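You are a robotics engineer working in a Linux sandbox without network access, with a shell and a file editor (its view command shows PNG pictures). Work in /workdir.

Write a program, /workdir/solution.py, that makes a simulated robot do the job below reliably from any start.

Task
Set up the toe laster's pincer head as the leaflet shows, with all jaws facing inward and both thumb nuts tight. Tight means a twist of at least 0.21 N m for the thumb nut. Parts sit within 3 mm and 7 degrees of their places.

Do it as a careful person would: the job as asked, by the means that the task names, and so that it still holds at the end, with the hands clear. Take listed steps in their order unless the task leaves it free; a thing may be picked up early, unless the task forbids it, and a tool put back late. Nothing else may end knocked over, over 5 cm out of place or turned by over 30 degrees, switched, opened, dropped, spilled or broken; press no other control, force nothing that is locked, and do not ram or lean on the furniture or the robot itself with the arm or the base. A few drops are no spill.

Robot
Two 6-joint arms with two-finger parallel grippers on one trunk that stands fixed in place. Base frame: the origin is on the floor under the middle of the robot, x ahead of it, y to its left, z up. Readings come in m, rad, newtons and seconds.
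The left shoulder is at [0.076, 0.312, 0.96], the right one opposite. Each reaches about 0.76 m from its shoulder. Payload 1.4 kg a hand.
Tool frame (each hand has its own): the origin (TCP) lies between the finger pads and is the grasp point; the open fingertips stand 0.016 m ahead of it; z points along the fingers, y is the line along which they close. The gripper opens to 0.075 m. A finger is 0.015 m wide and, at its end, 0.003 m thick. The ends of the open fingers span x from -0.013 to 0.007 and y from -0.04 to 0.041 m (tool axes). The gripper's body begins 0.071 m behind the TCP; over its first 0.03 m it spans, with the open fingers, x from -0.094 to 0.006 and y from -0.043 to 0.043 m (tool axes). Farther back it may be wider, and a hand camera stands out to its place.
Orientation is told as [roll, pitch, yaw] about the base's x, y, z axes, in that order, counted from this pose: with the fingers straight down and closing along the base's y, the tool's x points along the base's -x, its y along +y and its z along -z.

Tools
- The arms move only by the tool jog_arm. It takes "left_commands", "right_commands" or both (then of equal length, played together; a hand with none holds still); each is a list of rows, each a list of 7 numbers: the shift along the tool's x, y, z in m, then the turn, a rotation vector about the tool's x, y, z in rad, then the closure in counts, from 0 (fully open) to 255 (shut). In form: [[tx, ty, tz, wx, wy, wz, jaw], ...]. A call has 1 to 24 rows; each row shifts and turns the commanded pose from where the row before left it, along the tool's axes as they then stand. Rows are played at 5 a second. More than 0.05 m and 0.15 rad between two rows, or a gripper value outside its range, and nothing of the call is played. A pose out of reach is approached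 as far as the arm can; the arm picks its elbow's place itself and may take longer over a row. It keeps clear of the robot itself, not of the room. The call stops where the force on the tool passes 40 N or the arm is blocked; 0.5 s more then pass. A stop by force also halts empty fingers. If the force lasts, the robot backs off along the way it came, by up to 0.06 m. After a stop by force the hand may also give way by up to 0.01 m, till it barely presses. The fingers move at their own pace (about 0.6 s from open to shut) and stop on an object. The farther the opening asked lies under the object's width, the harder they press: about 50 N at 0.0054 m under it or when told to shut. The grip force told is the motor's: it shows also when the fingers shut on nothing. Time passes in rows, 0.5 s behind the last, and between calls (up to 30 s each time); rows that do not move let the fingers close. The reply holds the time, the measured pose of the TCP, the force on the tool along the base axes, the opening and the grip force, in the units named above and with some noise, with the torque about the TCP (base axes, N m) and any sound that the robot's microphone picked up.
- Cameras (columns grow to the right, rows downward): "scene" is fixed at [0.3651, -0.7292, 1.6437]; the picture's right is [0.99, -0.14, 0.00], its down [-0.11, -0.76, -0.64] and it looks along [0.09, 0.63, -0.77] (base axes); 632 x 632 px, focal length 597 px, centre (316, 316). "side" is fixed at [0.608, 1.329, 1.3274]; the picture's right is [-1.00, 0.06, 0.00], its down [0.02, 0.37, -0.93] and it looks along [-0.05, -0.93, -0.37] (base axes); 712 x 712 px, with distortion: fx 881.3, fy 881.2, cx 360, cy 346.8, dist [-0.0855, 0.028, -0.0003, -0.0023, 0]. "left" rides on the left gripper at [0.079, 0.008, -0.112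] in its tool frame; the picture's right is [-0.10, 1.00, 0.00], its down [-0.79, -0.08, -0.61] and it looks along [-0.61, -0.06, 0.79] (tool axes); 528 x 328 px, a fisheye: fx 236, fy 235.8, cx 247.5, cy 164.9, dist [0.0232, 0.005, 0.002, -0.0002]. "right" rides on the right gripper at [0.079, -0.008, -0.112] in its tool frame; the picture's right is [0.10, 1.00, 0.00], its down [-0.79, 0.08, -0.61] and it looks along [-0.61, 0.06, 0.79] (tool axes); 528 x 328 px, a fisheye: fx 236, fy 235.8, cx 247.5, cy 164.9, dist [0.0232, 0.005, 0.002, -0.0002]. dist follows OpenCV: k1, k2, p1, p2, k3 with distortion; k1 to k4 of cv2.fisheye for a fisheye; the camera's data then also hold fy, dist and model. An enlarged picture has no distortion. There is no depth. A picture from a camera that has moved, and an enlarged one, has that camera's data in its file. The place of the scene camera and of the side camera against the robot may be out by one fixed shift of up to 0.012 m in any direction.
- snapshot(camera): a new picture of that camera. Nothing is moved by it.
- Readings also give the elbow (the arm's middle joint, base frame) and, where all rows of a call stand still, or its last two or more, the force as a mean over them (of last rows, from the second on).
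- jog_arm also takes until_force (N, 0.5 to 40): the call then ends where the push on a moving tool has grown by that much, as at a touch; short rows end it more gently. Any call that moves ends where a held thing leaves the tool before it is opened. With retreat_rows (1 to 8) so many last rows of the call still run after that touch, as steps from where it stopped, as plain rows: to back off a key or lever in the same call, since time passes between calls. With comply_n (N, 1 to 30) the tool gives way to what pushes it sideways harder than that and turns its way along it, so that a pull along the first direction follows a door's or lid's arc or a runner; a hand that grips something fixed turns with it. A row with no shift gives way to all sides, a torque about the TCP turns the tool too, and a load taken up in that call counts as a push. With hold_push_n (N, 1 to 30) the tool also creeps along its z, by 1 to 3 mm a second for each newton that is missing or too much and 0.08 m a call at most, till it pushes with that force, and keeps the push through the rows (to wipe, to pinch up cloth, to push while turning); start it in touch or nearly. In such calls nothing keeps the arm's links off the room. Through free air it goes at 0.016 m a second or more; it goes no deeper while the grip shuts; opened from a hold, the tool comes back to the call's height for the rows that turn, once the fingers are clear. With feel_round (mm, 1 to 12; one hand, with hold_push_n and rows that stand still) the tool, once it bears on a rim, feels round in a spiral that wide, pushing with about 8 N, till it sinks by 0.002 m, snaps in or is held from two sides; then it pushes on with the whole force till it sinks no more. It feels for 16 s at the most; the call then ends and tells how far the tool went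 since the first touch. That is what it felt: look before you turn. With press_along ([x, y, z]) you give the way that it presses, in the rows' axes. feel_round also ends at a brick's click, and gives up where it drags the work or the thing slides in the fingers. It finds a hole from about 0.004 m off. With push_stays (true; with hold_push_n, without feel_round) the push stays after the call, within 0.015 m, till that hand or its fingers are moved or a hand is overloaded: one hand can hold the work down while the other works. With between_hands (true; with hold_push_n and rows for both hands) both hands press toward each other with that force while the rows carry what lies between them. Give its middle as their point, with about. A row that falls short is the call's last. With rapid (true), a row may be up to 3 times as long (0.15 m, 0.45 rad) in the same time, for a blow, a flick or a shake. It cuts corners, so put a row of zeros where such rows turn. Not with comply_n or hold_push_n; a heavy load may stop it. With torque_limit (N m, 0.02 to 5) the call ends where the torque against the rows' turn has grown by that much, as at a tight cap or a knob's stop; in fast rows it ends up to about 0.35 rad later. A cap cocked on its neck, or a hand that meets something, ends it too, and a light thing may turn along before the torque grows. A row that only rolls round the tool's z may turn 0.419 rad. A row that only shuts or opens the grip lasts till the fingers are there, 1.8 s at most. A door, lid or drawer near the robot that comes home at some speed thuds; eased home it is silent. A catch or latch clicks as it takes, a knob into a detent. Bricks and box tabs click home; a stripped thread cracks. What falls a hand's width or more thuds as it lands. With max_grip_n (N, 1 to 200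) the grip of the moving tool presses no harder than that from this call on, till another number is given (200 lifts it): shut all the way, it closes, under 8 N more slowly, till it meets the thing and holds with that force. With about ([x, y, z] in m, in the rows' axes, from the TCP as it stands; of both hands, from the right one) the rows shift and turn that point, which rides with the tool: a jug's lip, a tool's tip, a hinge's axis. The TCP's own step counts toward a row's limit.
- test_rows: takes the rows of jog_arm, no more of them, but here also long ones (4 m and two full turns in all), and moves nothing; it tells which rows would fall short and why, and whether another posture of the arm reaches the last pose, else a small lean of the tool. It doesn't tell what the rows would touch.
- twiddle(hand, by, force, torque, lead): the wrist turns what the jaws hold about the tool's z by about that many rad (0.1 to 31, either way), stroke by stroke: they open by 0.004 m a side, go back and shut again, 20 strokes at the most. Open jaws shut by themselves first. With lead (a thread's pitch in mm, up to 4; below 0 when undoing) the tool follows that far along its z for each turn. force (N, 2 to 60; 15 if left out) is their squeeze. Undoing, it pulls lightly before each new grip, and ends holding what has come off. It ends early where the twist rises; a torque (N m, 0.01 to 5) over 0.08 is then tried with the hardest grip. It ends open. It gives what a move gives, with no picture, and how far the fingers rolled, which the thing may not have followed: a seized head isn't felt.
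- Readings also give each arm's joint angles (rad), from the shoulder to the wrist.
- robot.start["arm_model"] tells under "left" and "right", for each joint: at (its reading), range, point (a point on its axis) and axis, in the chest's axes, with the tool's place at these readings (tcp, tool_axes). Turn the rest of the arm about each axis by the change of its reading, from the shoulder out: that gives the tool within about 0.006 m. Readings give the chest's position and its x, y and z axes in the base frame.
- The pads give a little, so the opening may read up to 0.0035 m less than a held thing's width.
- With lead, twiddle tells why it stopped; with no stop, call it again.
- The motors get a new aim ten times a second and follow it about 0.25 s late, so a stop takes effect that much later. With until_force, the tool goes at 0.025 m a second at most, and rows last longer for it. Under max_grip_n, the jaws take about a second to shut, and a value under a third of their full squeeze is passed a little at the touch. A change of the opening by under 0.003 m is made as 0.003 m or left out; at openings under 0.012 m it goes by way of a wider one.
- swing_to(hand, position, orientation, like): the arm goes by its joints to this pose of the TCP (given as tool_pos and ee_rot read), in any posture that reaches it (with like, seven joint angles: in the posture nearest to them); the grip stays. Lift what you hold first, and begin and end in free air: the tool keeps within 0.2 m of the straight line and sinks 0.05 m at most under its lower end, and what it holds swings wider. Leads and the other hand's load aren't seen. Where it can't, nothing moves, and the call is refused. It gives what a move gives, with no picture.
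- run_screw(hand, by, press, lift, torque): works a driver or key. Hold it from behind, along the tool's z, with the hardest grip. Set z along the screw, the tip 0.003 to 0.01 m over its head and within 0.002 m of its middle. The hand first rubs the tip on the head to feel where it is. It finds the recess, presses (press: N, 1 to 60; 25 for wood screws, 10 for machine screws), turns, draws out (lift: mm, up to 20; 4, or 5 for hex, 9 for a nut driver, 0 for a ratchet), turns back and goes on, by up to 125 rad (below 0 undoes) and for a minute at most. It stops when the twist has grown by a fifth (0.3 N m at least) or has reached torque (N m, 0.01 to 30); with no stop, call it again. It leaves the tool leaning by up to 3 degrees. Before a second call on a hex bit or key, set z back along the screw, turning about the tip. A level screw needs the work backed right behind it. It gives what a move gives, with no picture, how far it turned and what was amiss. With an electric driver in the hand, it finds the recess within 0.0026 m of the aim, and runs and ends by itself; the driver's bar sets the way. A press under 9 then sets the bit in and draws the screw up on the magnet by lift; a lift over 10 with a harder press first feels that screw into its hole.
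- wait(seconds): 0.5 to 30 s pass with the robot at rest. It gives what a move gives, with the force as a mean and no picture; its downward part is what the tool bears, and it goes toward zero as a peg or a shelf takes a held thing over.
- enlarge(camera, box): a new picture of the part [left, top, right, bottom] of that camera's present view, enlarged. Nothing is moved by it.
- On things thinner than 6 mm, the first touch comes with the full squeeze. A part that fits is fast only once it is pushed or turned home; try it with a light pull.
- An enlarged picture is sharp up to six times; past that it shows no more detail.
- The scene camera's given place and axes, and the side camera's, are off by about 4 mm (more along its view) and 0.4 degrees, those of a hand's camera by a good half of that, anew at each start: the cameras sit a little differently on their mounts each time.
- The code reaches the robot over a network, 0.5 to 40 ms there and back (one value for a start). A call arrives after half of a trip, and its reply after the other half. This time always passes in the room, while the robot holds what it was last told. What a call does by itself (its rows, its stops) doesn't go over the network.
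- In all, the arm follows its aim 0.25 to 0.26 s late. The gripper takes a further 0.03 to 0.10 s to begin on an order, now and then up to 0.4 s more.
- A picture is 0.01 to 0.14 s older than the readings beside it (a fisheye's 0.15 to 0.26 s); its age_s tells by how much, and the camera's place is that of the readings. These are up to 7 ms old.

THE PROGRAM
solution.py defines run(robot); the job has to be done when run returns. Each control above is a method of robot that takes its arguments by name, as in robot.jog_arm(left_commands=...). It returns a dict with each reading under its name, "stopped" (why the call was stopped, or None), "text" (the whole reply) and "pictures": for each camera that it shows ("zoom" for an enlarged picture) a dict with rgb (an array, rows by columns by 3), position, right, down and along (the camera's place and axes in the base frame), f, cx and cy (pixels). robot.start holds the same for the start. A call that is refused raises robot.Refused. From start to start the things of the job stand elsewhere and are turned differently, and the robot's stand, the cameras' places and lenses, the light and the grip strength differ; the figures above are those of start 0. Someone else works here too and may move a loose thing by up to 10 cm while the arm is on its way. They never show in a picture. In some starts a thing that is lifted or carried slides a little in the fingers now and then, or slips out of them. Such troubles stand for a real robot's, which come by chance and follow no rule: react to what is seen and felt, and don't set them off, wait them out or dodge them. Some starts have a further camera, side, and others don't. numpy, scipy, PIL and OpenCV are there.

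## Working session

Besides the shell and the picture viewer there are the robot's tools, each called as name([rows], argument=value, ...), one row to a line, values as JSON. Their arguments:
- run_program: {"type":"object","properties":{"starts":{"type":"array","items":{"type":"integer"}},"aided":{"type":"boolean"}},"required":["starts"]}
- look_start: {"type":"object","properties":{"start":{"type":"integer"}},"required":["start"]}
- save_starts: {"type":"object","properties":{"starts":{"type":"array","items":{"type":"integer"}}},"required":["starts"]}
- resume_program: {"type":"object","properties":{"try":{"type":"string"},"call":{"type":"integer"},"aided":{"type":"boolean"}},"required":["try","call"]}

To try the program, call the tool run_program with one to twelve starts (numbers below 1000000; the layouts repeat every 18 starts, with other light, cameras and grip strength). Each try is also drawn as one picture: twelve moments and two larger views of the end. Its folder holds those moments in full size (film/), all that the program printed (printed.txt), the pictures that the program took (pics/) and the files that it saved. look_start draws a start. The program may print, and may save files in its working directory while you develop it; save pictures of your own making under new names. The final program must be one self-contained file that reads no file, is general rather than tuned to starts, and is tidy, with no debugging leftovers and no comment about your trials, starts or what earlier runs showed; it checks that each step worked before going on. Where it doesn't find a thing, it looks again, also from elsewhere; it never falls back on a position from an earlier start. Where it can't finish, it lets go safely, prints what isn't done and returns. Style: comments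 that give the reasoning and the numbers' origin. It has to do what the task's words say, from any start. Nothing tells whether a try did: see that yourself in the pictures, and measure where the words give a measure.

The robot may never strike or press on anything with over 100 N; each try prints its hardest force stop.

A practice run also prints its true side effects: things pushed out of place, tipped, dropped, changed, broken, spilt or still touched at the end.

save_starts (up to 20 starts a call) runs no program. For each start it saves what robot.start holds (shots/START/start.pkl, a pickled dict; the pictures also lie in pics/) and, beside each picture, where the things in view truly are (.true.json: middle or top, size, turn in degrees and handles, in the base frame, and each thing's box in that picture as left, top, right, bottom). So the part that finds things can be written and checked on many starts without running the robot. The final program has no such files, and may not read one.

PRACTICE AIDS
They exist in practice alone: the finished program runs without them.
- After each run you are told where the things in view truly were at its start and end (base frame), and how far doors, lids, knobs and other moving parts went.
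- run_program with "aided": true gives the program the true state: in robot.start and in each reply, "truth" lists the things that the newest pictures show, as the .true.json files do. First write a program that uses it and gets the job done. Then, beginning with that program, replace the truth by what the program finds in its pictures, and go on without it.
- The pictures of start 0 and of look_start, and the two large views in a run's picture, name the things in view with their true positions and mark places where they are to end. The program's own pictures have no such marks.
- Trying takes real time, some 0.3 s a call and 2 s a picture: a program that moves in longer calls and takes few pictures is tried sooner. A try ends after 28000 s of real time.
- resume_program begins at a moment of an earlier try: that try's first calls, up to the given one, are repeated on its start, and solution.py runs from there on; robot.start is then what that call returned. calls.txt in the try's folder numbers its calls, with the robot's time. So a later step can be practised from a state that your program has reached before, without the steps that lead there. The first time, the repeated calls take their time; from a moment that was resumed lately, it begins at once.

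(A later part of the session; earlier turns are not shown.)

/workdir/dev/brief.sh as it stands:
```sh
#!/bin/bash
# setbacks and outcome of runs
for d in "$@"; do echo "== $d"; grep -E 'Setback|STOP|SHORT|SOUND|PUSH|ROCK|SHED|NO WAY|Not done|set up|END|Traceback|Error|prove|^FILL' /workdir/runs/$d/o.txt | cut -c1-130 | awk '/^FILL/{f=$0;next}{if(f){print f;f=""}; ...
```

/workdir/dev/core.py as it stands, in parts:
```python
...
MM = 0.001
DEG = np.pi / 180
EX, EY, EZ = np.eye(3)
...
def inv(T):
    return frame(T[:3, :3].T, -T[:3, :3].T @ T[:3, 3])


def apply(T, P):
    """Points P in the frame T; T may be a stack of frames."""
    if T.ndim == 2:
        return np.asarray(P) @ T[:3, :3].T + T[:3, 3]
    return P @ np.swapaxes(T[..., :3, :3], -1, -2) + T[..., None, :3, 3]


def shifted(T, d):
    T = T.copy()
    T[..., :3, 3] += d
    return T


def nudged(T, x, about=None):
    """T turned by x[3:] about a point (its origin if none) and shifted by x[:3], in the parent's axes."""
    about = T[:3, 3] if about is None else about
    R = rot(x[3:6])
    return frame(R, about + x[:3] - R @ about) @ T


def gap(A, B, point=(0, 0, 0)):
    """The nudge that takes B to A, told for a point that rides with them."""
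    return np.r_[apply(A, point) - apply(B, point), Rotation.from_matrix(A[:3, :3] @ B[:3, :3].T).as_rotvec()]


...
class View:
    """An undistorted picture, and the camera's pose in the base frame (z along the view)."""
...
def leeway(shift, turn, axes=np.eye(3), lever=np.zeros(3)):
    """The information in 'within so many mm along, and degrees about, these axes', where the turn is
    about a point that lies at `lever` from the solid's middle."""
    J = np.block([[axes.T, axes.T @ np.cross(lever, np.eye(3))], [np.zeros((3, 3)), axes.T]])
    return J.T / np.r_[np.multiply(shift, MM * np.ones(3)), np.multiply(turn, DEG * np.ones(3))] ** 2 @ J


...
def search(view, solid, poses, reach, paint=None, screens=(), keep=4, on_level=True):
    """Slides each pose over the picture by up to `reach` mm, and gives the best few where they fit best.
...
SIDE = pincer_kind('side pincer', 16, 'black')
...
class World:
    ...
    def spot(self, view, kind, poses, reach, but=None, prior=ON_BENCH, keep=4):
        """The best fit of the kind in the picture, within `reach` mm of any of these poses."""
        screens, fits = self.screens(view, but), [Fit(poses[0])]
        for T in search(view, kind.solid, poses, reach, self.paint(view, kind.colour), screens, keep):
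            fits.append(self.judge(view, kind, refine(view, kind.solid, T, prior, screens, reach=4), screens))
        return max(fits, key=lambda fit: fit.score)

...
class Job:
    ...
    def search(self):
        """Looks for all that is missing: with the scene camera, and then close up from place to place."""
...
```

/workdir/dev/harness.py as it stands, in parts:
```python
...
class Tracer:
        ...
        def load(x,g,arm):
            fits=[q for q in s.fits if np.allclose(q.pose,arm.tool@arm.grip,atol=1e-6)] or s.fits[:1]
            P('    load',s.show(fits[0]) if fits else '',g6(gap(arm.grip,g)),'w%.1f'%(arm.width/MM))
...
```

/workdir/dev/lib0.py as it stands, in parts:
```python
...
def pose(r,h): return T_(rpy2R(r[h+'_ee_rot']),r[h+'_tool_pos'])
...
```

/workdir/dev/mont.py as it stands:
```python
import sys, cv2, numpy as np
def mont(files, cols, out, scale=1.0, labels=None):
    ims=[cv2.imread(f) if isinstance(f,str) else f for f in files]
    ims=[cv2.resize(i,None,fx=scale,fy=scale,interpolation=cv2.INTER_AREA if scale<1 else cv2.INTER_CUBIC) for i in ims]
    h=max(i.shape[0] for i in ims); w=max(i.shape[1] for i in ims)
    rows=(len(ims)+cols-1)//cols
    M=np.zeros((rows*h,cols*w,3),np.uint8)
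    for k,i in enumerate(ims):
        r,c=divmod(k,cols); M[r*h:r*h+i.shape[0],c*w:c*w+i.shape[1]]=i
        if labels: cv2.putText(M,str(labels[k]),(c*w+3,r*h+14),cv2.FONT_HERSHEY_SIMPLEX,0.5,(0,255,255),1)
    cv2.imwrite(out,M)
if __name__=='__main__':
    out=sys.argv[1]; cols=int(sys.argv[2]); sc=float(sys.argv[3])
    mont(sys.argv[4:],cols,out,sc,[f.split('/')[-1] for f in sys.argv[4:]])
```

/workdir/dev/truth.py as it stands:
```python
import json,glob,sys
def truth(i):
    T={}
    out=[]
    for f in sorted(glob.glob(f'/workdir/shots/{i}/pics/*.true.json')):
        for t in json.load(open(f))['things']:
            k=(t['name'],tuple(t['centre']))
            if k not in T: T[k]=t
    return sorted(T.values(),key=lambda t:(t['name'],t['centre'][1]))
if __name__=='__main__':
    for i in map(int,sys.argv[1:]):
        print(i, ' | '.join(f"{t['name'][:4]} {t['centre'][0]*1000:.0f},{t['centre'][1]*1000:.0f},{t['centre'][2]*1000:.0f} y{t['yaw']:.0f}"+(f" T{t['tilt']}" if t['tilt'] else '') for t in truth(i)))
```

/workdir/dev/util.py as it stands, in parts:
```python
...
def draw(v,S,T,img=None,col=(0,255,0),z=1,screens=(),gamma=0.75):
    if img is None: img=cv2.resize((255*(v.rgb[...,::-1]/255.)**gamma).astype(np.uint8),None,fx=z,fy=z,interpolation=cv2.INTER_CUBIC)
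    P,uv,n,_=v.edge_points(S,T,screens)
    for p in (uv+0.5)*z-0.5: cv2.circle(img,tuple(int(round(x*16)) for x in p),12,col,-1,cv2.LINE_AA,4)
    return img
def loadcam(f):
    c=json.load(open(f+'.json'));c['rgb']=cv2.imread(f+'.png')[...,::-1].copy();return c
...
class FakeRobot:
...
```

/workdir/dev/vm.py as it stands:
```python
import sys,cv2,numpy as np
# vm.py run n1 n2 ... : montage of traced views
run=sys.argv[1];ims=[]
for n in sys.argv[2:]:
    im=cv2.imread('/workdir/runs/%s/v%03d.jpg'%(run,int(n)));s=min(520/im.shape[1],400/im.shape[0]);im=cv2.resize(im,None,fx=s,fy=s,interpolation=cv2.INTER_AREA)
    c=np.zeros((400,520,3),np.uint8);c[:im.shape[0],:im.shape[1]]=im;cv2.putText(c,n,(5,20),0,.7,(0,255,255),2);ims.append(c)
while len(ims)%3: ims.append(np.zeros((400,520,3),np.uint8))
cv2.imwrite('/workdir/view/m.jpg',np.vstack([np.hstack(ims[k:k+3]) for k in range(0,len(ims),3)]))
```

```bash
cd /workdir/dev; ./brief.sh 046_start{125,201,203,204,206,207} | grep -v 'torque grew' | cut -c1-120
```

```text
== 046_start125
FILL wiper plate #469 t572 r801
  ROCK #513 t610 r857
  ROCK #516 t620 r873
  ROCK #519 t630 r886
FILL thumb nut #561 t681 r952
Setback: the fingers missed the thumb nut.
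   prove True #734 t1061 r1374
FILL thumb nut #737 t1064 r1377
Setback: the thumb nut is not where it was.
   prove True #883 t1433 r1752
The head is set up and both thumb nuts are tight.
END #887 t1441
== 046_start201
FILL wiper plate #442 t576 r778
  ROCK #497 t646 r866
  ROCK #500 t655 r880
  ROCK #503 t665 r895
FILL thumb nut #541 t714 r957
   prove False #696 t1068 r1333
   prove True #717 t1100 r1370
FILL thumb nut #720 t1102 r1373
Setback: the thumb nut does not go into its place.
      STOP#972 jog_arm stopped in row 3 (left hand): the held thing left the tool; the commanded pose is now the measure
Setback: the thumb nut did not get over its place.
Setback: no thumb nut is to be seen.
   prove False #1232 t1820 r2184
   prove True #1250 t1843 r2209
The head is set up and both thumb nuts are tight.
END #1255 t1855
== 046_start203
FILL side pincer #298 t424 r561
      SHORT#300 left  row 15 (row 15: the arm would meet the robot's body; short by 0.006 m and 0.0 rad)
Setback: the left arm was held up.
      STOP#322 jog_arm stopped in row 13 (left hand): the held thing left the tool; the commanded pose is now the measur
      SOUND#322 ['heard: thud']
Setback: the left arm was held up.
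      STOP#385 jog_arm stopped in row 13 (right hand): the force on the tool passed its limit at 40 N (the readings are 
Setback: the right arm was held up.
Setback: the side pincer did not get over its place.
FILL thumb nut #659 t872 r1193
Setback: the thumb nut is not where it was.
   prove False #814 t1241 r1582
   prove True #838 t1280 r1631
FILL thumb nut #841 t1283 r1635
   prove False #967 t1573 r1956
   prove False #1001 t1618 r2004
   prove False #1034 t1664 r2056
   prove True #1052 t1695 r2089
The head is set up and both thumb nuts are tight.
END #1057 t1705
== 046_start204
FILL toe pincer #68 t101 r130
  PUSH wiper plate left [628 246 740]y-83 -> [585 271 740]y-83 cost 2.5 tool [655 136 760]y30T145 #68 t101 r142
  PUSH insole pad left [468 7 740]y178 -> [468 57 740]y178 cost 1.8 tool [468 32 779]y-17T169 #87 t149 r187
FILL last guide #427 t571 r799
      STOP#438 jog_arm stopped in row 12 (right hand): the held thing left the tool; the commanded pose is now the measu
      SOUND#438 ['heard: thud']
Setback: the right arm was held up.
      STOP#477 jog_arm stopped in row 21 (right hand): the held thing left the tool; the commanded pose is now the measu
      SOUND#477 ['heard: thud']
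Setback: the right arm was held up.
Setback: the last guide lies otherwise than was thought.
      STOP#560 jog_arm stopped in row 6 (right hand): the held thing left the tool; the commanded pose is now the measur
Setback: the right arm was held up.
FILL thumb nut #756 t1046 r1418
      STOP#763 jog_arm stopped in row 6 (right hand): the held thing left the tool; the commanded pose is now the measur
Setback: the thumb nut did not come up.
   prove False #948 t1459 r1867
   prove True #965 t1488 r1903
FILL thumb nut #968 t1491 r1907
   prove True #1120 t1859 r2264
The head is set up and both thumb nuts are tight.
END #1124 t1867
== 046_start206
FILL wiper plate #410 t578 r787
Setback: the wiper plate is not where it was.
FILL wiper plate #497 t684 r934
  ROCK #539 t727 r992
FILL thumb nut #546 t740 r1011
   prove False #698 t1121 r1410
   prove True #712 t1134 r1426
FILL thumb nut #715 t1136 r1429
   prove False #811 t1325 r1628
   prove False #887 t1509 r1824
   prove True #909 t1537 r1857
The head is set up and both thumb nuts are tight.
END #914 t1548
== 046_start207
FILL toe pincer #89 t158 r174
  PUSH corner pincer right [180 -429 740]y40 -> [216 -394 740]y40 cost 2.3 tool [161 -458 760]y-90T145 #89 t158 r180
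FILL wiper plate #505 t657 r893
  ROCK #536 t689 r941
FILL thumb nut #579 t741 r1013
   prove False #668 t863 r1158
   prove False #757 t1077 r1386
   prove True #788 t1130 r1450
FILL thumb nut #791 t1132 r1454
   prove False #936 t1450 r1775
   prove True #967 t1516 r1841
The head is set up and both thumb nuts are tight.
END #971 t1524
```

```bash
cd /workdir/runs; awk '/#298 t424/{p=1} p{print} /#420|#42[0-9] /{if(p)exit}' 046_start203/o.txt | grep -v '^      v[0-9]' | cut -c1-150 | grep -v 'head m' | head -70
```

```text
   inspect side pincer v058 s0.62 m0.84 f0.40 n274 [0.3 -0.0 0.4 -0.4 0.1 -0.6] #298 t424 r561
FILL side pincer #298 t424 r561
  way side pincer left [238 319 746]y-175 cost 3.3 tilt 0>0 w16 stop [224 -8 740]y-160 #298 t424 r566
      SHORT#300 left  row 15 (row 15: the arm would meet the robot's body; short by 0.006 m and 0.0 rad)
Setback: the left arm was held up.
  way side pincer left [238 319 746]y-175 cost 4.3 tilt 30>30 w16 stop [224 -68 740]y-160 #312 t441 r594
    sight side pincer v059 s0.78 m0.83 f0.88 n233 [-0.7 -0.1 0.8 -0.4 0.2 0.1]
      line 1 [-0.6 -0.4 0.4 -0.1 0.2 0.2] F [-0 1 0]
      settle 1 [1.1 0.0 0.2 0.1 -0.4 -0.1] F [0 1 0]
      line 1 [-1.9 -0.3 1.5 -0.1 0.5 -0.1] F [-0 -0 -2]
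    load v060 s0.67 m0.73 f0.75 n174 [-1.1 -1.0 -0.8 0.4 -0.2 0.1] w16.0
  way side pincer left held cost 3.6 tilt 31>31 w16 stop [224 -68 740]y-160 #321 t461 r614
      STOP#322 jog_arm stopped in row 13 (left hand): the held thing left the tool; the commanded pose is now the measured one
      SOUND#322 ['heard: thud']
Setback: the left arm was held up.
  scan right v061 #339 t480 r645 missing []
    + side pincer [256 -71 748]y-143T82 v062 s0.76 m0.79 f0.60 n309
  way side pincer right [256 -71 748]y-143T82 cost 8.5 tilt 8>8 w16 stop [380 -487 749]y90T82 #339 t480 r649
    sight side pincer v063 s0.59 m0.78 f0.39 n444 [0.9 0.4 -0.5 0.3 -0.5 0.1]
      line 1 [-0.3 -0.5 -0.8 0.1 0.0 0.2] F [0 -0 1]
      settle 1 [-0.4 -0.5 0.2 0.2 -0.0 0.1] F [-0 0 1]
      line 1 [0.5 0.4 1.5 0.2 -0.1 0.0] F [-1 0 -2]
    load v064 s0.64 m0.69 f0.96 n207 [-0.9 0.2 -0.2 0.0 0.3 -0.2] w16.0
  way side pincer right held cost 7.6 tilt 7>8 w16 stop [380 -487 749]y90T82 #348 t497 r665
    load v065 s0.72 m0.77 f0.74 n225 [0.3 -0.1 -0.7 0.3 -0.3 -0.0] w16.0
      line 1 [0.7 -0.2 -0.1 0.0 -0.3 -0.1] F [0 0 -1]
      settle 1 [0.7 -0.2 -1.1 0.0 -0.3 -0.1] F [0 0 -1]
      line 1 [-0.4 0.2 -0.6 0.1 0.2 0.0] F [0 0 2]
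      line 1 [-0.0 -1.1 0.4 -0.1 -0.1 -0.0] F [-0 -1 -1]
  way side pincer right [380 -487 749]y90T82 cost 4.5 tilt 32>50 w16 stop [397 -273 740]y45 #356 t511 r688
    sight side pincer v066 s0.82 m0.85 f0.81 n438 [0.1 0.9 -0.8 -3.2 0.2 0.2]
      line 1 [-0.3 -0.7 -0.2 0.2 0.2 0.0] F [0 -0 0]
      line 1 [-0.1 -0.6 -0.6 0.1 -0.1 0.3] F [1 1 0]
      settle 1 [-0.7 -0.5 -0.7 0.2 -0.3 -0.1] F [-2 1 2]
      line 1 [1.7 0.1 0.5 0.0 -0.7 0.0] F [0 -0 -2]
    load v067 s0.80 m0.84 f0.95 n327 [0.6 -0.6 0.3 0.3 -0.0 -0.5] w16.0
  way side pincer right held cost 3.7 tilt 36>50 w16 stop [397 -273 740]y45 #367 t532 r707
    load v068 s0.68 m0.70 f0.62 n412 [-0.5 -0.0 1.4 0.1 -1.5 -0.3] w16.0
      line 1 [1.8 -0.8 1.3 -0.3 -0.3 -0.1] F [0 -0 -0]
      settle 1 [1.0 0.6 0.4 0.0 -0.2 0.2] F [0 -0 -1]
      line 1 [-2.4 1.3 -2.1 0.3 0.6 0.2] F [0 -0 1]
      line 1 [-1.5 -0.8 -1.8 0.2 0.4 0.0] F [1 0 -1]
  way side pincer right [398 -275 740]y45 cost 0.0 tilt 0>0 w16 seat #376 t547 r733
    sight side pincer v069 s0.73 m0.75 f0.87 n454 [-0.2 -0.9 0.3 0.6 -0.1 -0.1]
      line 1 [-1.3 -0.7 -0.5 -0.3 0.1 0.0] F [0 0 0]
      settle 1 [-0.2 0.1 0.1 0.0 -0.3 0.0] F [1 1 0]
      line 1 [1.4 0.2 2.1 0.1 -0.4 0.0] F [-0 1 -2]
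    load v070 s0.60 m0.65 f0.59 n217 [8.8 1.3 7.5 -1.1 17.0 0.1] w15.2
  way side pincer right held cost 0.1 tilt 17>17 w16 seat #384 t560 r747
      STOP#385 jog_arm stopped in row 13 (right hand): the force on the tool passed its limit at 40 N (the readings are from after the stop); the comm
Setback: the right arm was held up.
    load v071 s0.53 m0.63 f0.49 n258 [1.2 -0.2 0.4 0.3 1.6 0.1] w15.2
  way side pincer right held cost 2.4 tilt 18>18 w16 seat #387 t566 r758
    load v072 s0.49 m0.57 f0.52 n262 [-0.0 0.3 0.2 -0.3 0.1 0.3] w15.2
      line 1 [0.6 -0.1 -10.0 0.1 -0.5 -0.0] F [-1 -1 11]
      settle 0 [-7.3 -8.2 -8.9 -1.8 1.0 0.3] F [-2 -2 19]
    load v074 s0.40 m0.46 f0.54 n169 [-46.4 -0.2 -0.2 -0.6 -48.1 0.5] w15.2
      line 0 [-13.9 -53.9 -27.7 -49.7 8.7 -1.1] F [-2 -2 19]
Setback: the side pincer did not get over its place.
    load v076 s0.59 m0.70 f0.51 n207 [54.0 3.3 12.1 -2.1 44.2 -0.5] w15.2
  way side pincer right held cost 3.8 tilt 65>15 w16 stop [340 146 740]y90 #404 t583 r792
    load v077 s0.66 m0.72 f0.57 n258 [0.3 0.1 0.3 -0.3 0.5 -0.7] w15.2
      line 1 [0.6 -2.1 -4.1 -0.4 -0.1 0.1] F [-0 0 -1]
      settle 1 [0.4 0.3 1.1 0.3 -0.1 0.2] F [-1 -0 -2]
      line 1 [-0.5 -0.8 -0.7 -0.1 0.1 -0.0] F [0 -0 1]
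      line 1 [0.3 -0.5 1.8 -0.0 -0.2 -0.1] F [-0 0 0]
  way side pincer left [340 146 740]y90 cost 0.3 tilt 10>10 w16 seat #413 t598 r815
    sight side pincer v078 s0.70 m0.72 f0.64 n506 [-0.6 -4.5 -0.6 0.5 -0.1 -1.5]
      line 1 [-4.5 -6.6 0.7 -0.1 0.5 -0.4] F [0 -0 -0]
      line 1 [1.9 1.2 1.1 -0.1 -0.5 0.5] F [-0 1 -1]
```

```bash
cd /workdir/dev; python3 vm.py 046_start203 69 70 71 72 74 76; sed -n '384,386p' ../runs/046_start203/calls.txt | cut -c1-200
```

```text
384 559.9 s enlarge
385 564.8 s jog_arm
386 565.9 s wait
```

View /workdir/view/m.jpg

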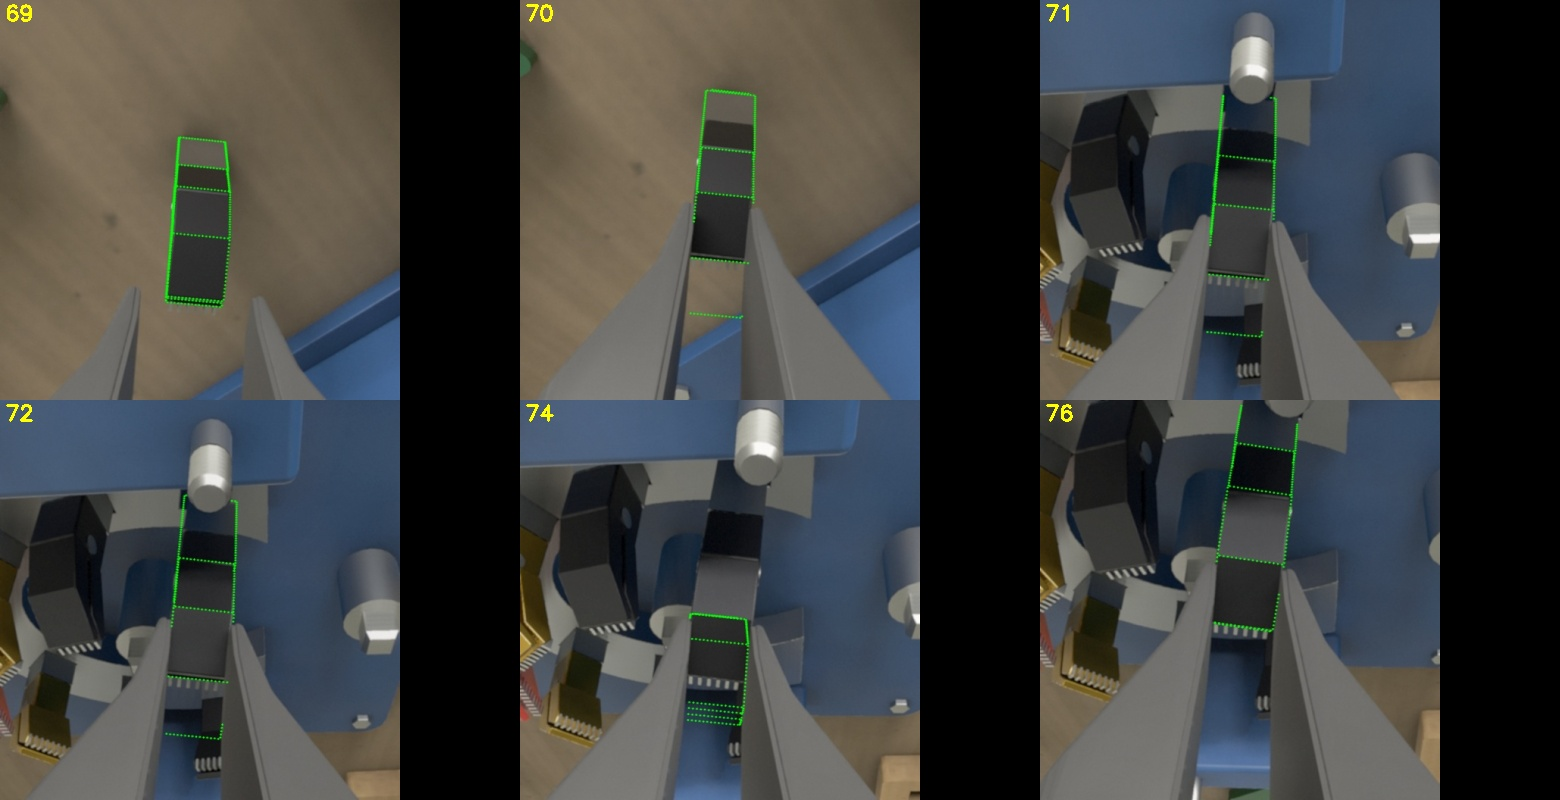

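```bash
cd /workdir/runs; for d in 039* 040* 044* 046*; do awk -v d=$d '/^  way/{k=$2;w=$0}/^    load/{s=$0;gsub(/[\[\]]/," ",s);n=split(s,a," ");if(n>=13&&(a[7]^2+a[9]^2>9||a[11]^2>16)&&substr(a[3],2)+0>0.45)print substr(d,1,3) substr(d,10),k,a[2],a[3],a[4],a[6],"x",a[7],"z",a[9],"sw",a[11],a[13]}' $d/o.txt; done | head -60; ls 046_start203/pics | grep -E '^38[0-9]'; cat ../dev/util.py | head -40 | cut -c1-200
```

```text
0397 wiper v101 s0.80 m0.87 n196 x 4.6 z -6.5 sw 7.7 w48.7
0397 wiper v102 s0.80 m0.86 n200 x -1.7 z -9.1 sw 12.2 w48.7
0397 wiper v104 s0.77 m0.83 n206 x -1.5 z -3.7 sw 5.2 w48.7
040108 last v092 s0.85 m0.92 n192 x -2.4 z -1.9 sw -0.5 w53.6
040108 wiper v123 s0.75 m0.82 n147 x 4.4 z -1.0 sw 15.7 w47.8
040108 wiper v212 s0.63 m0.84 n46 x 2.7 z 0.6 sw 19.6 w48.3
040108 thumb v252 s0.59 m0.67 n105 x -2.8 z -1.1 sw 1.1 w27.9
040118 toe v013 s0.77 m0.80 n391 x -0.5 z 3.4 sw -2.3 w25.7
040118 wiper v139 s0.46 m0.57 n66 x -1.1 z -20.6 sw 6.2 w50.6
040118 wiper v141 s0.78 m0.92 n83 x -11.9 z 17.7 sw 0.7 w50.6
040118 wiper v143 s0.79 m0.90 n106 x -4.9 z -0.8 sw 3.4 w50.6
040118 wiper v163 s0.79 m0.85 n200 x -1.4 z -4.4 sw 7.0 w48.2
040118 wiper v165 s0.80 m0.86 n200 x -1.2 z -2.4 sw 4.5 w48.2
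040118 thumb v178 s0.57 m0.62 n149 x 0.3 z -0.1 sw -5.6 w27.8
040118 thumb v180 s0.64 m0.71 n145 x -0.9 z 0.6 sw 7.7 w27.6
040123 thumb v148 s0.60 m0.66 n145 x -3.1 z -0.9 sw -0.6 w28.1
040125 side v045 s0.79 m0.83 n322 x -0.7 z -4.1 sw -0.3 w16.0
040125 wiper v102 s0.80 m0.85 n207 x 0.5 z -2.5 sw 5.2 w47.9
040125 wiper v104 s0.69 m0.91 n46 x 1.8 z 2.6 sw 17.4 w47.9
044118 corner v053 s0.69 m0.72 n331 x -1.7 z 0.3 sw 4.2 w19.7
044118 wiper v153 s0.84 m0.90 n224 x -2.0 z -2.9 sw -11.8 w47.8
044118 wiper v185 s0.82 m0.89 n199 x -1.4 z -4.4 sw 7.1 w48.0
046125 wiper v129 s0.76 m0.82 n181 x -4.6 z -0.4 sw 0.2 w47.9
046203 corner v013 s0.70 m0.73 n377 x 9.3 z 1.8 sw 6.9 w17.5
046203 side v039 s0.62 m0.65 n408 x -5.5 z -2.2 sw -0.4 w15.6
046203 side v070 s0.60 m0.65 n217 x 8.8 z 7.5 sw 17.0 w15.2
046203 side v076 s0.59 m0.70 n207 x 54.0 z 12.1 sw 44.2 w15.2
046203 side v096 s0.68 m0.76 n282 x 4.7 z 15.4 sw -0.5 w15.2
046204 toe v013 s0.74 m0.77 n364 x 0.4 z 3.5 sw 0.1 w25.5
046204 corner v030 s0.69 m0.71 n464 x -3.3 z -0.3 sw -0.1 w18.5
046204 thumb v167 s0.62 m0.69 n129 x -1.2 z 0.2 sw -4.6 w28.7
046206 corner v013 s0.75 m0.77 n462 x -2.8 z 2.0 sw -4.0 w17.6
046206 wiper v101 s0.79 m0.85 n200 x -0.2 z -5.4 sw 7.9 w48.4
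046206 wiper v105 s0.80 m0.86 n203 x -0.5 z -3.1 sw 4.6 w48.4
046207 side v066 s0.53 m0.72 n269 x -2.8 z 13.2 sw -2.7 w15.2
046207 wiper v123 s0.78 m0.85 n178 x -0.0 z -2.7 sw 6.3 w48.0
383_zoom.json
383_zoom.png
388_zoom.json
388_zoom.png
import sys,pickle,json,glob,time,os
sys.path.insert(0,'/workdir/dev')
import core
from core import *
from mont import mont
np.set_printoptions(precision=3,suppress=True,linewidth=170)
def draw(v,S,T,img=None,col=(0,255,0),z=1,screens=(),gamma=0.75):
    if img is None: img=cv2.resize((255*(v.rgb[...,::-1]/255.)**gamma).astype(np.uint8),None,fx=z,fy=z,interpolation=cv2.INTER_CUBIC)
    P,uv,n,_=v.edge_points(S,T,screens)
    for p in (uv+0.5)*z-0.5: cv2.circle(img,tuple(int(round(x*16)) for x in p),12,col,-1,cv2.LINE_AA,4)
    return img
def loadcam(f):
    c=json.load(open(f+'.json'));c['rgb']=cv2.imread(f+'.png')[...,::-1].copy();return c
def start(i): return pickle.load(open(f'/workdir/shots/{i}/start.pkl','rb'))
from truth import truth
def truth_pose(t):
    c=np.array(t['centre']);c[2]=t['foot_top_z'][0];T=frame(rot_z(t['yaw']*DEG),c);name=t['name']
    if name=='pincer holder': return T@level(0,0,0,-90)
    if 'pincer' in name: return T@level(0,0,0,-90)@level(-4.8,0,0)
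    if name=='leaflet': return T@level(0,0,0,90)@level(-96.5,0,0)
    if name=='insole pad': return T@level(0,0,0,90)@level(-4,0,0)
    if name=='wiper plate':
        if t['tilt']: return T@level(0,0,0,-90)@level(-68,-42,0)@frame(np.diag([1.,-1,-1]),(0,0,0.01))
        return T@level(0,0,0,90)@level(-68,42,0)
    return T@level(0,0,0,90)
KINDS={k.name:k for k in (TOE,CORNER,SIDE,PAD,GUIDE,PLATE,NUT,LEAFLET,HOLDER,HEAD)}
def things_from(tr):
    out=[]
    for t in tr:
        T=truth_pose(t);name=t['name']
        k=KINDS[name]
        if 'pincer' in name and name!='pincer holder' and t['tilt']>20:
            T=level(0,0,0,t['yaw'])@k.rests[3];T=shifted(T,np.r_[t['centre'][:2],BENCH])
        out.append(Thing(k,T))
    return out
def layout_truth(i):
    T={}
    for s in (i%18,i%18+18,i%18+36):
        for t in truth(s): T[(t['name'],round(t['centre'][0],2),round(t['centre'][1],2))]=t
    out=[]
```

```bash
cd /workdir/dev; export OMP_NUM_THREADS=1 OPENBLAS_NUM_THREADS=1; cat > t13.py <<'E'
from util import *
r=FakeRobot(5);job=Job(r);w=job.world;arm=w.arms[1]
pic=loadcam('../runs/046_start203/pics/383_zoom');view=View(pic);view.camera=arm
hand=json.load(open(glob.glob('../runs/046_start203/pics/000_right.json')[0]))
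print([k for k in pic if k!='rgb'])
tool=view.pose@inv(arm.mount);arm.width=0.0152
arm.bench_colour=np.median(np.log(view.soft[:60].reshape(-1,3)+8),0)
w.screens=lambda view,but=None:arm.hand(tool)
g=[inv(T) for T,d in zip(SIDE.grips.poses,SIDE.grips.dislikes) if d==0 and T[2,2]<-0.999];g=min(g,key=lambda G:G[0,0]);print(g[:3,3]/MM)
T=tool@g;middle=apply(T,SIDE.solid.middle);prior=leeway([2.5,2,2.5],[2,4,2],tool[:3,:3],tool[:3,3]-middle);rows=[]
t0=time.time()
for swing in (-12,-6,0,6,12,18):
    slides=[tool@nudged(g,np.array([x*MM,0,z*MM,0,swing*DEG,0]),0.008*EZ) for x in range(-10,11,5) for z in range(-10,26,5)]
    for keep in (1,3):
        fit=w.spot(view,SIDE,slides,1.5,None,prior,keep=keep);d=gap(inv(tool)@fit.pose,g);print(swing,keep,round(fit.score,2),round(fit.match,2),fit.points,(d[:3]/MM).round(1),(d[3:]/DEG).round(1))
print(time.time()-t0)
E
python3 t13.py
```

```text
['position', 'right', 'down', 'along', 'f', 'cx', 'cy', 'age_s']
[ 4.  0. 61.]
-12 1 0.42 0.47 339 [0.5 1.1 3.9] [ -0.4 -11.4   0.1]
-12 3 0.42 0.47 339 [0.5 1.1 3.9] [ -0.4 -11.4   0.1]
-6 1 0.37 0.44 399 [7.3 1.1 8.9] [-0.4 -1.   0.1]
-6 3 0.37 0.44 399 [7.3 1.1 8.9] [-0.4 -1.   0.1]
0 1 0.39 0.49 279 [-7.6  2.3 27.6] [-1.4 -2.  -1.2]
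0 3 0.39 0.49 279 [-7.6  2.3 27.6] [-1.4 -2.  -1.2]
6 1 0.26 0.47 290 [  5.9   1.  -11.6] [-0.5  2.8 -0. ]
6 3 0.34 0.44 432 [19.7  1.1 -6.7] [-0.5 10.3  0.2]
12 1 0.32 0.62 300 [-1.2  1.   8.2] [-0.3  9.9 -0. ]
12 3 0.32 0.59 283 [2.8 1.1 4.2] [-0.5 10.6 -0. ]
18 1 0.27 0.52 268 [ 0.1  1.2 11.7] [-0.5 16.2 -0.1]
18 3 0.35 0.44 437 [19.8  0.9 18.4] [-0.2 20.7 -0.1]
1.291705846786499
```

```bash
cd /workdir/dev; export OMP_NUM_THREADS=1 OPENBLAS_NUM_THREADS=1; sed -i '/^t0=time/,$d' t13.py; cat >> t13.py <<'E'
ims=[cv2.resize(view.rgb[...,::-1],None,fx=1,fy=1)]
for x,z in ((0,0),(0,12),(5,15)):
    ims.append(draw(view,SIDE.solid,tool@shifted(g,np.array([x,0,z])*MM),screens=arm.hand(tool)))
cv2.imwrite('../view/m.jpg',np.hstack([cv2.resize(i,(330,330)) for i in ims]));print(view.size)
E
python3 t13.py; ls ../runs/046_start203/pics | awk -F_ '$1>370&&$1<392' | tr '\n' ' '
```

```text
['position', 'right', 'down', 'along', 'f', 'cx', 'cy', 'age_s']
[ 4.  0. 61.]
[528 528]
371_zoom.json 371_zoom.png 372_zoom.json 372_zoom.png 373_zoom.json 373_zoom.png 374_zoom.json 374_zoom.png 376_zoom.json 376_zoom.png 377_zoom.json 377_zoom.png 378_zoom.json 378_zoom.png 379_zoom.json 379_zoom.png 383_zoom.json 383_zoom.png 388_zoom.json 388_zoom.png 
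```

View /workdir/view/m.jpg

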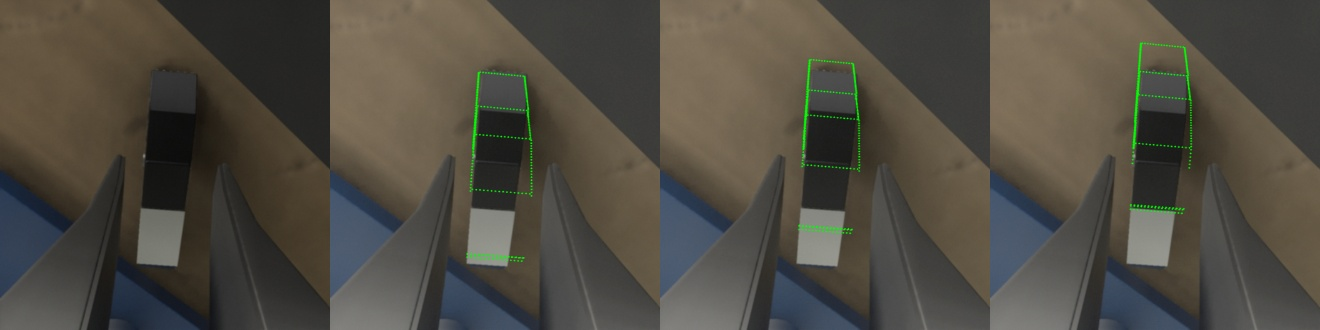

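```bash
cd /workdir/dev; export OMP_NUM_THREADS=1 OPENBLAS_NUM_THREADS=1; cat >> util.py <<'E'
def pic_of(run,n):
    g=lambda f:cv2.resize(cv2.imread(f,0),(24,24),interpolation=cv2.INTER_AREA).astype(float).ravel()
    a=g(f'/workdir/runs/{run}/v{n:03d}.jpg')
    return loadcam(max(glob.glob(f'/workdir/runs/{run}/pics/*zoom.png'),key=lambda f:np.corrcoef(a,g(f))[0,1])[:-4])
E
sed -i "s#loadcam('../runs/046_start203/pics/383_zoom')#pic_of('046_start203',70)#; /^print(\[k/d" t13.py; cat >> t13.py <<'E'
for swing in (-12,-6,0,6,12,18):
    slides=[tool@nudged(g,np.array([x*MM,0,z*MM,0,swing*DEG,0]),0.008*EZ) for x in range(-10,11,5) for z in range(-10,26,5)]
    for keep in (1,3):
        fit=w.spot(view,SIDE,slides,1.5,None,prior,keep=keep);d=gap(inv(tool)@fit.pose,g);print(swing,keep,round(fit.score,2),round(fit.match,2),fit.points,(d[:3]/MM).round(1),(d[3:]/DEG).round(1))
E
python3 t13.py
```

```text
[ 4.  0. 61.]
[528 528]
-12 1 0.58 0.6 404 [-13.1   2.6  24.2] [-1.3 -9.7  1.3]
-12 3 0.58 0.6 404 [-13.1   2.6  24.2] [-1.3 -9.7  1.3]
-6 1 0.67 0.71 275 [-0.6  3.7 22.6] [-2.3  0.1 -0. ]
-6 3 0.67 0.71 275 [-0.6  3.7 22.6] [-2.3  0.1 -0. ]
0 1 0.68 0.71 278 [-0.8  3.7 23.5] [-2.3  0.4  0.2]
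0 3 0.68 0.71 279 [-0.8  3.7 23.5] [-2.3  0.4  0.2]
6 1 0.67 0.71 280 [-0.8  3.7 23.7] [-2.3  0.5  0.2]
6 3 0.68 0.71 280 [-0.8  3.7 23.6] [-2.3  0.5  0.2]
12 1 0.61 0.64 303 [ 0.4  3.4 24.8] [-1.9  2.7  1.1]
12 3 0.61 0.64 303 [ 0.4  3.4 24.8] [-1.9  2.7  1.1]
18 1 0.6 0.64 269 [6.2 2.7 9.1] [-1.6 17.7  0.4]
18 3 0.63 0.69 268 [7.3 2.5 5.8] [-1.4 16.9  0.1]
```

View /workdir/view/m.jpg

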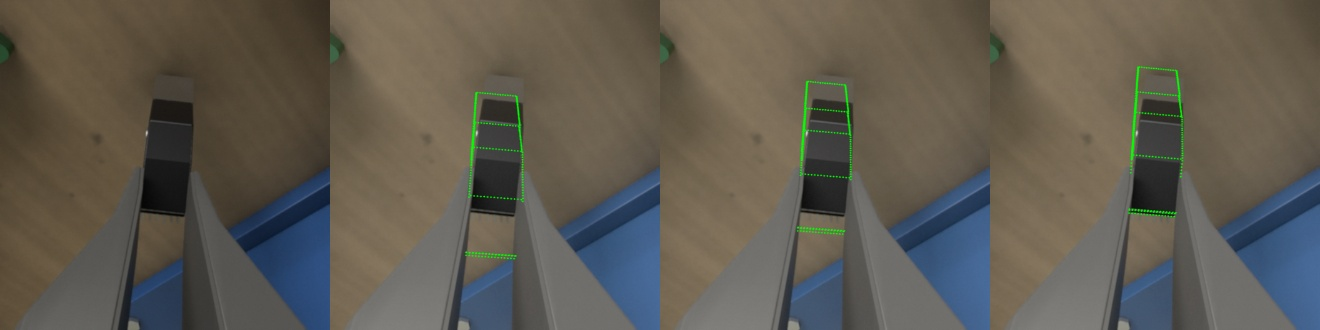

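```bash
cd /workdir/runs; awk '/#720 t1102/{p=1} p{print} /no thumb nut is to be/{if(p)exit}' 046_start201/o.txt | grep -v '^      v[0-9]' | cut -c1-120 > /tmp/x.txt; wc -l /tmp/x.txt; head -32 /tmp/x.txt; echo ...; grep -E 'sink|way|Setback|STOP|scan|\+' /tmp/x.txt | tail -32
```

```text
180 /tmp/x.txt
   inspect thumb nut v138 s0.75 m0.82 f0.93 n166 [-0.1 0.0 -0.2 -0.1 -0.4 0.0] #720 t1102 r1373
FILL thumb nut #720 t1102 r1373
  way thumb nut left [557 90 740]y-7 cost 2.8 tilt 30>30 w30 seat #720 t1102 r1375
    sight thumb nut v139 s0.58 m0.63 f0.89 n181 [-0.8 1.1 0.9 -0.2 0.2 0.0]
      line 1 [2.2 -2.0 -0.3 -0.4 -0.1 0.1] F [-2 0 0]
      settle 1 [0.3 -0.1 0.9 0.2 0.2 -0.0] F [-1 1 0]
      line 1 [2.0 -0.6 2.8 -0.1 -0.4 -0.1] F [1 -0 -1]
    load v140 s0.64 m0.70 f0.91 n156 [0.7 -0.1 0.7 -0.6 0.5 0.4] w27.7
  way thumb nut left held cost 0.7 tilt 31>31 w30 seat #728 t1115 r1388
    load v141 s0.61 m0.67 f0.92 n156 [0.1 -0.1 -0.0 0.2 0.3 -0.1] w27.7
    head m0.82 352 [0.8 0.3 0.6 -0.1 0.0 0.1]
      line 1 [0.2 0.2 -0.1 0.0 0.1 0.1] F [2 -2 -0]
      settle 1 [0.2 0.2 -0.1 0.0 0.1 0.1] F [2 -2 -0]
    load v143 s0.60 m0.66 f0.91 n156 [0.0 -0.0 -0.0 0.0 0.0 -0.1] w27.7
    head m0.82 366 [0.6 0.4 0.3 -0.1 -0.0 0.2]
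      settle 1 [-0.0 0.5 -1.1 0.1 0.0 0.1] F [1 -1 1]
      sink 0 [-0.5 1.3 -3.2 0.3 0.2 0.1] F [0 0 1]
    load v145 s0.61 m0.66 f0.89 n157 [0.0 -0.0 -0.2 0.0 0.5 -0.0] w27.7
    head m0.84 349 [0.0 0.8 -0.8 -0.0 0.0 0.1]
      line 1 [0.7 -1.7 1.6 -0.4 -0.1 -0.0] F [-1 0 -2]
    load v147 s0.64 m0.70 f0.91 n157 [0.5 0.0 0.5 -0.1 -1.4 -0.0] w27.9
    head m0.84 357 [0.3 0.5 -0.0 -0.1 -0.0 0.0]
      settle 1 [-0.2 -0.5 1.1 0.8 0.6 -0.2] F [-1 0 -2]
    load v149 s0.63 m0.70 f0.91 n157 [0.0 0.0 -0.1 -0.1 -0.1 -0.0] w27.9
    head m0.84 356 [0.2 0.5 -0.1 -0.1 -0.0 0.1]
      settle 1 [0.1 -0.5 0.0 0.2 0.2 -0.1] F [-0 1 -2]
      sink 0 [-0.0 -0.4 -2.3 0.3 0.2 -0.1] F [-1 1 1]
    load v151 s0.60 m0.65 f0.89 n162 [1.4 0.1 -0.6 -0.1 1.4 0.0] w27.7
    head m0.84 352 [-0.2 0.8 -1.2 -0.0 0.1 0.2]
      line 1 [-0.3 0.3 5.5 -0.1 -0.0 0.0] F [-1 3 -1]
    load v153 s0.61 m0.66 f0.91 n163 [-0.0 0.0 0.1 -0.1 -0.1 0.0] w27.7
    head m0.85 352 [0.3 0.2 -0.2 -0.1 -0.0 0.1]
...
      sink 0 [-0.9 1.5 -5.8 0.6 0.2 0.0] F [1 -2 3]
      sink 0 [-0.9 2.5 -4.1 0.2 0.5 -0.1] F [0 -1 1]
      sink 0 [-1.1 0.9 -3.4 0.2 -0.3 0.1] F [1 -1 2]
      sink 0 [-1.0 2.0 -5.0 0.5 0.8 -0.2] F [1 -2 3]
      sink 0 [-0.6 1.0 -2.5 0.4 -0.1 0.1] F [-1 3 1]
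      sink 0 [-0.8 1.9 -3.2 0.6 0.4 -0.0] F [-2 2 2]
      sink 0 [0.0 0.6 -3.6 0.4 0.3 0.0] F [-2 3 1]
      sink 0 [-1.5 2.6 -4.4 0.3 0.1 0.1] F [0 -2 2]
Setback: the thumb nut does not go into its place.
  way thumb nut left held cost 1.2 tilt 36>36 w30 seat #891 t1207 r1541
      sink 0 [-1.4 1.5 -4.3 0.8 0.4 0.1] F [-1 0 1]
      sink 0 [-0.0 -1.1 -3.6 0.3 0.1 0.2] F [-2 2 2]
      sink 0 [-1.0 1.8 -5.5 0.7 -0.1 0.1] F [1 -2 3]
      sink 0 [-0.8 1.4 -3.1 0.1 -0.0 -0.1] F [1 -1 2]
      STOP#972 jog_arm stopped in row 3 (left hand): the held thing left the tool; the commanded pose is now the measure
Setback: the thumb nut did not get over its place.
  scan right v228 #982 t1273 r1639 missing ['thumb nut']
  scan scene v229 #987 t1285 r1650 missing ['thumb nut']
  scan left v230 #989 t1290 r1654 missing ['thumb nut']
  scan right v231 #994 t1304 r1667 missing ['thumb nut']
  scan right v232 #997 t1310 r1675 missing ['thumb nut']
  scan right v233 #1001 t1319 r1686 missing ['thumb nut']
  scan right v234 #1005 t1325 r1693 missing ['thumb nut']
  scan left v235 #1009 t1338 r1703 missing ['thumb nut']
  scan left v236 #1012 t1343 r1707 missing ['thumb nut']
  scan left v237 #1015 t1353 r1714 missing ['thumb nut']
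  scan right v238 #1020 t1366 r1727 missing ['thumb nut']
  scan right v239 #1024 t1375 r1737 missing ['thumb nut']
  scan right v240 #1029 t1381 r1749 missing ['thumb nut']
  scan right v241 #1032 t1389 r1756 missing ['thumb nut']
  scan right v242 #1034 t1394 r1760 missing ['thumb nut']
Setback: no thumb nut is to be seen.
```

```bash
cd /workdir/dev; awk '/no thumb nut is to be/{p=1} p{print} /inspect/{if(p)exit}' ../runs/046_start201/o.txt | grep -E 'scan|\+|way|sink|inspect' | cut -c1-130 | head -24; python3 vm.py 046_start201 143 145 146 151 228 229
```

```text
  scan scene v243 #1039 t1398 r1766 missing ['thumb nut']
  scan right v244 #1044 t1411 r1778 missing ['thumb nut']
  scan right v245 #1050 t1420 r1792 missing ['thumb nut']
  scan right v246 #1052 t1427 r1796 missing ['thumb nut']
  scan right v247 #1055 t1432 r1803 missing ['thumb nut']
  scan right v248 #1059 t1443 r1815 missing ['thumb nut']
  scan right v249 #1063 t1448 r1822 missing ['thumb nut']
  scan right v250 #1066 t1453 r1829 missing []
    + thumb nut [348 -200 844]y0T12 v251 s0.56 m0.62 f0.89 n124
  way thumb nut right [348 -200 844]y75T12 cost 0.7 tilt 12>0 w30 seat #1066 t1453 r1832
  way thumb nut right held cost 0.0 tilt 2>1 w30 seat #1077 t1476 r1849
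      sink 0 [-1.5 -0.5 -3.3 0.1 0.2 -0.0] F [1 1 5]
      sink 0 [0.6 0.1 -1.4 0.1 -0.5 -0.1] F [-4 0 4]
   inspect thumb nut v266 s0.79 m0.86 f0.83 n177 [-0.1 -0.1 6.3 0.2 0.1 0.0] #1116 t1507 r1897
```

View /workdir/view/m.jpg

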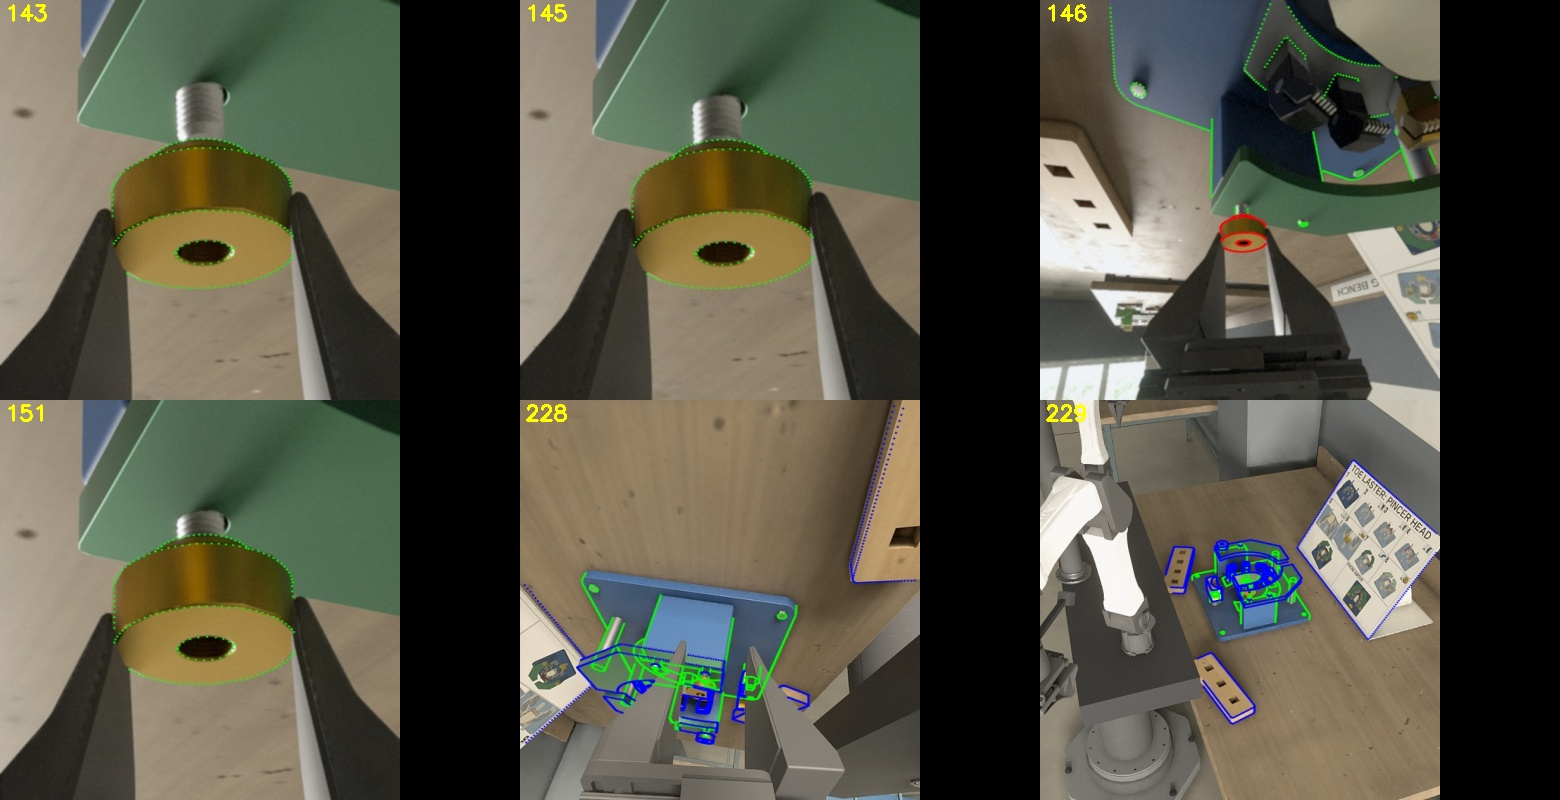

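```bash
cd /workdir/dev; cat > an_ins.py <<'E'
import re,sys,glob,collections,numpy as np
ENT={'toe':13,'corner':13,'side':13,'insole':9,'last':9,'wiper':9,'thumb':8}
def vec(l): return np.array(re.search(r'\[([-\d. ]+)\]',l).group(1).split(),float)
out=collections.defaultdict(list)
for d in sys.argv[1:]:
    L=open(d+'/o.txt').read().split('\n');cur=None
    for i,l in enumerate(L):
        if l.startswith('  way') and 'held' in l and ' seat' in l:
            k=l.split()[1];cur=[];out[k].append((d.split('start')[1],re.search(r'>(\d+)',l).group(1),cur))
        if l.startswith('  PUSH') or l.startswith('FILL'): cur=None
        if l.startswith('    head'): hz=vec(l)[2]
        if l.startswith('      sink') and cur is not None:
            nxt=[x for x in L[i+1:i+4] if x.startswith('    head')];ld=[x for x in L[i+1:i+3] if x.startswith('    load')]
            if nxt: cur.append(ENT[k]-3-vec(l)[2]-(vec(nxt[0])[2]-hz)-vec(ld[0])[2])
for k,v in out.items():
    print(k,len(v),collections.Counter(len(c) for _,_,c in v))
    if k in('thumb','wiper'): print('   ','; '.join(f"{s}/{t}:"+','.join('%.1f'%h for h in c) for s,t,c in v))
E
python3 an_ins.py ../runs/04[46]_*
```

```text
toe 8 Counter({1: 8})
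corner 16 Counter({1: 14, 2: 1, 3: 1})
side 34 Counter({1: 27, 2: 3, 3: 2, 0: 2})
insole 8 Counter({1: 6, 2: 1, 3: 1})
last 10 Counter({1: 7, 0: 2, 2: 1})
wiper 16 Counter({1: 13, 2: 2, 4: 1})
    118/30:18.7,13.5,19.1,5.6; 118/11:6.7; 119/1:5.8; 119/0:3.7; 125/40:19.9,7.9; 125/10:5.1; 201/0:5.0; 201/0:5.7; 203/0:7.6; 203/0:5.0; 204/30:5.6; 204/0:6.2; 206/10:19.6,6.9; 206/0:7.3; 207/0:5.6; 207/0:5.3
thumb 18 Counter({1: 13, 2: 3, 10: 1, 4: 1})
    118/30:8.7,8.1; 118/41:8.1; 119/10:6.9; 119/11:6.9; 125/10:7.4; 125/30:8.0; 201/1:7.6; 201/31:9.5,9.0,10.1,9.8,9.6,9.8,8.6,9.9,9.7,9.9; 201/36:9.6,9.2,9.9,9.6; 201/1:8.1,7.8; 203/2:7.2; 203/11:6.3; 204/9:8.7,7.4; 204/25:6.3; 206/2:6.5; 206/0:7.2; 207/2:8.0; 207/1:6.5
```

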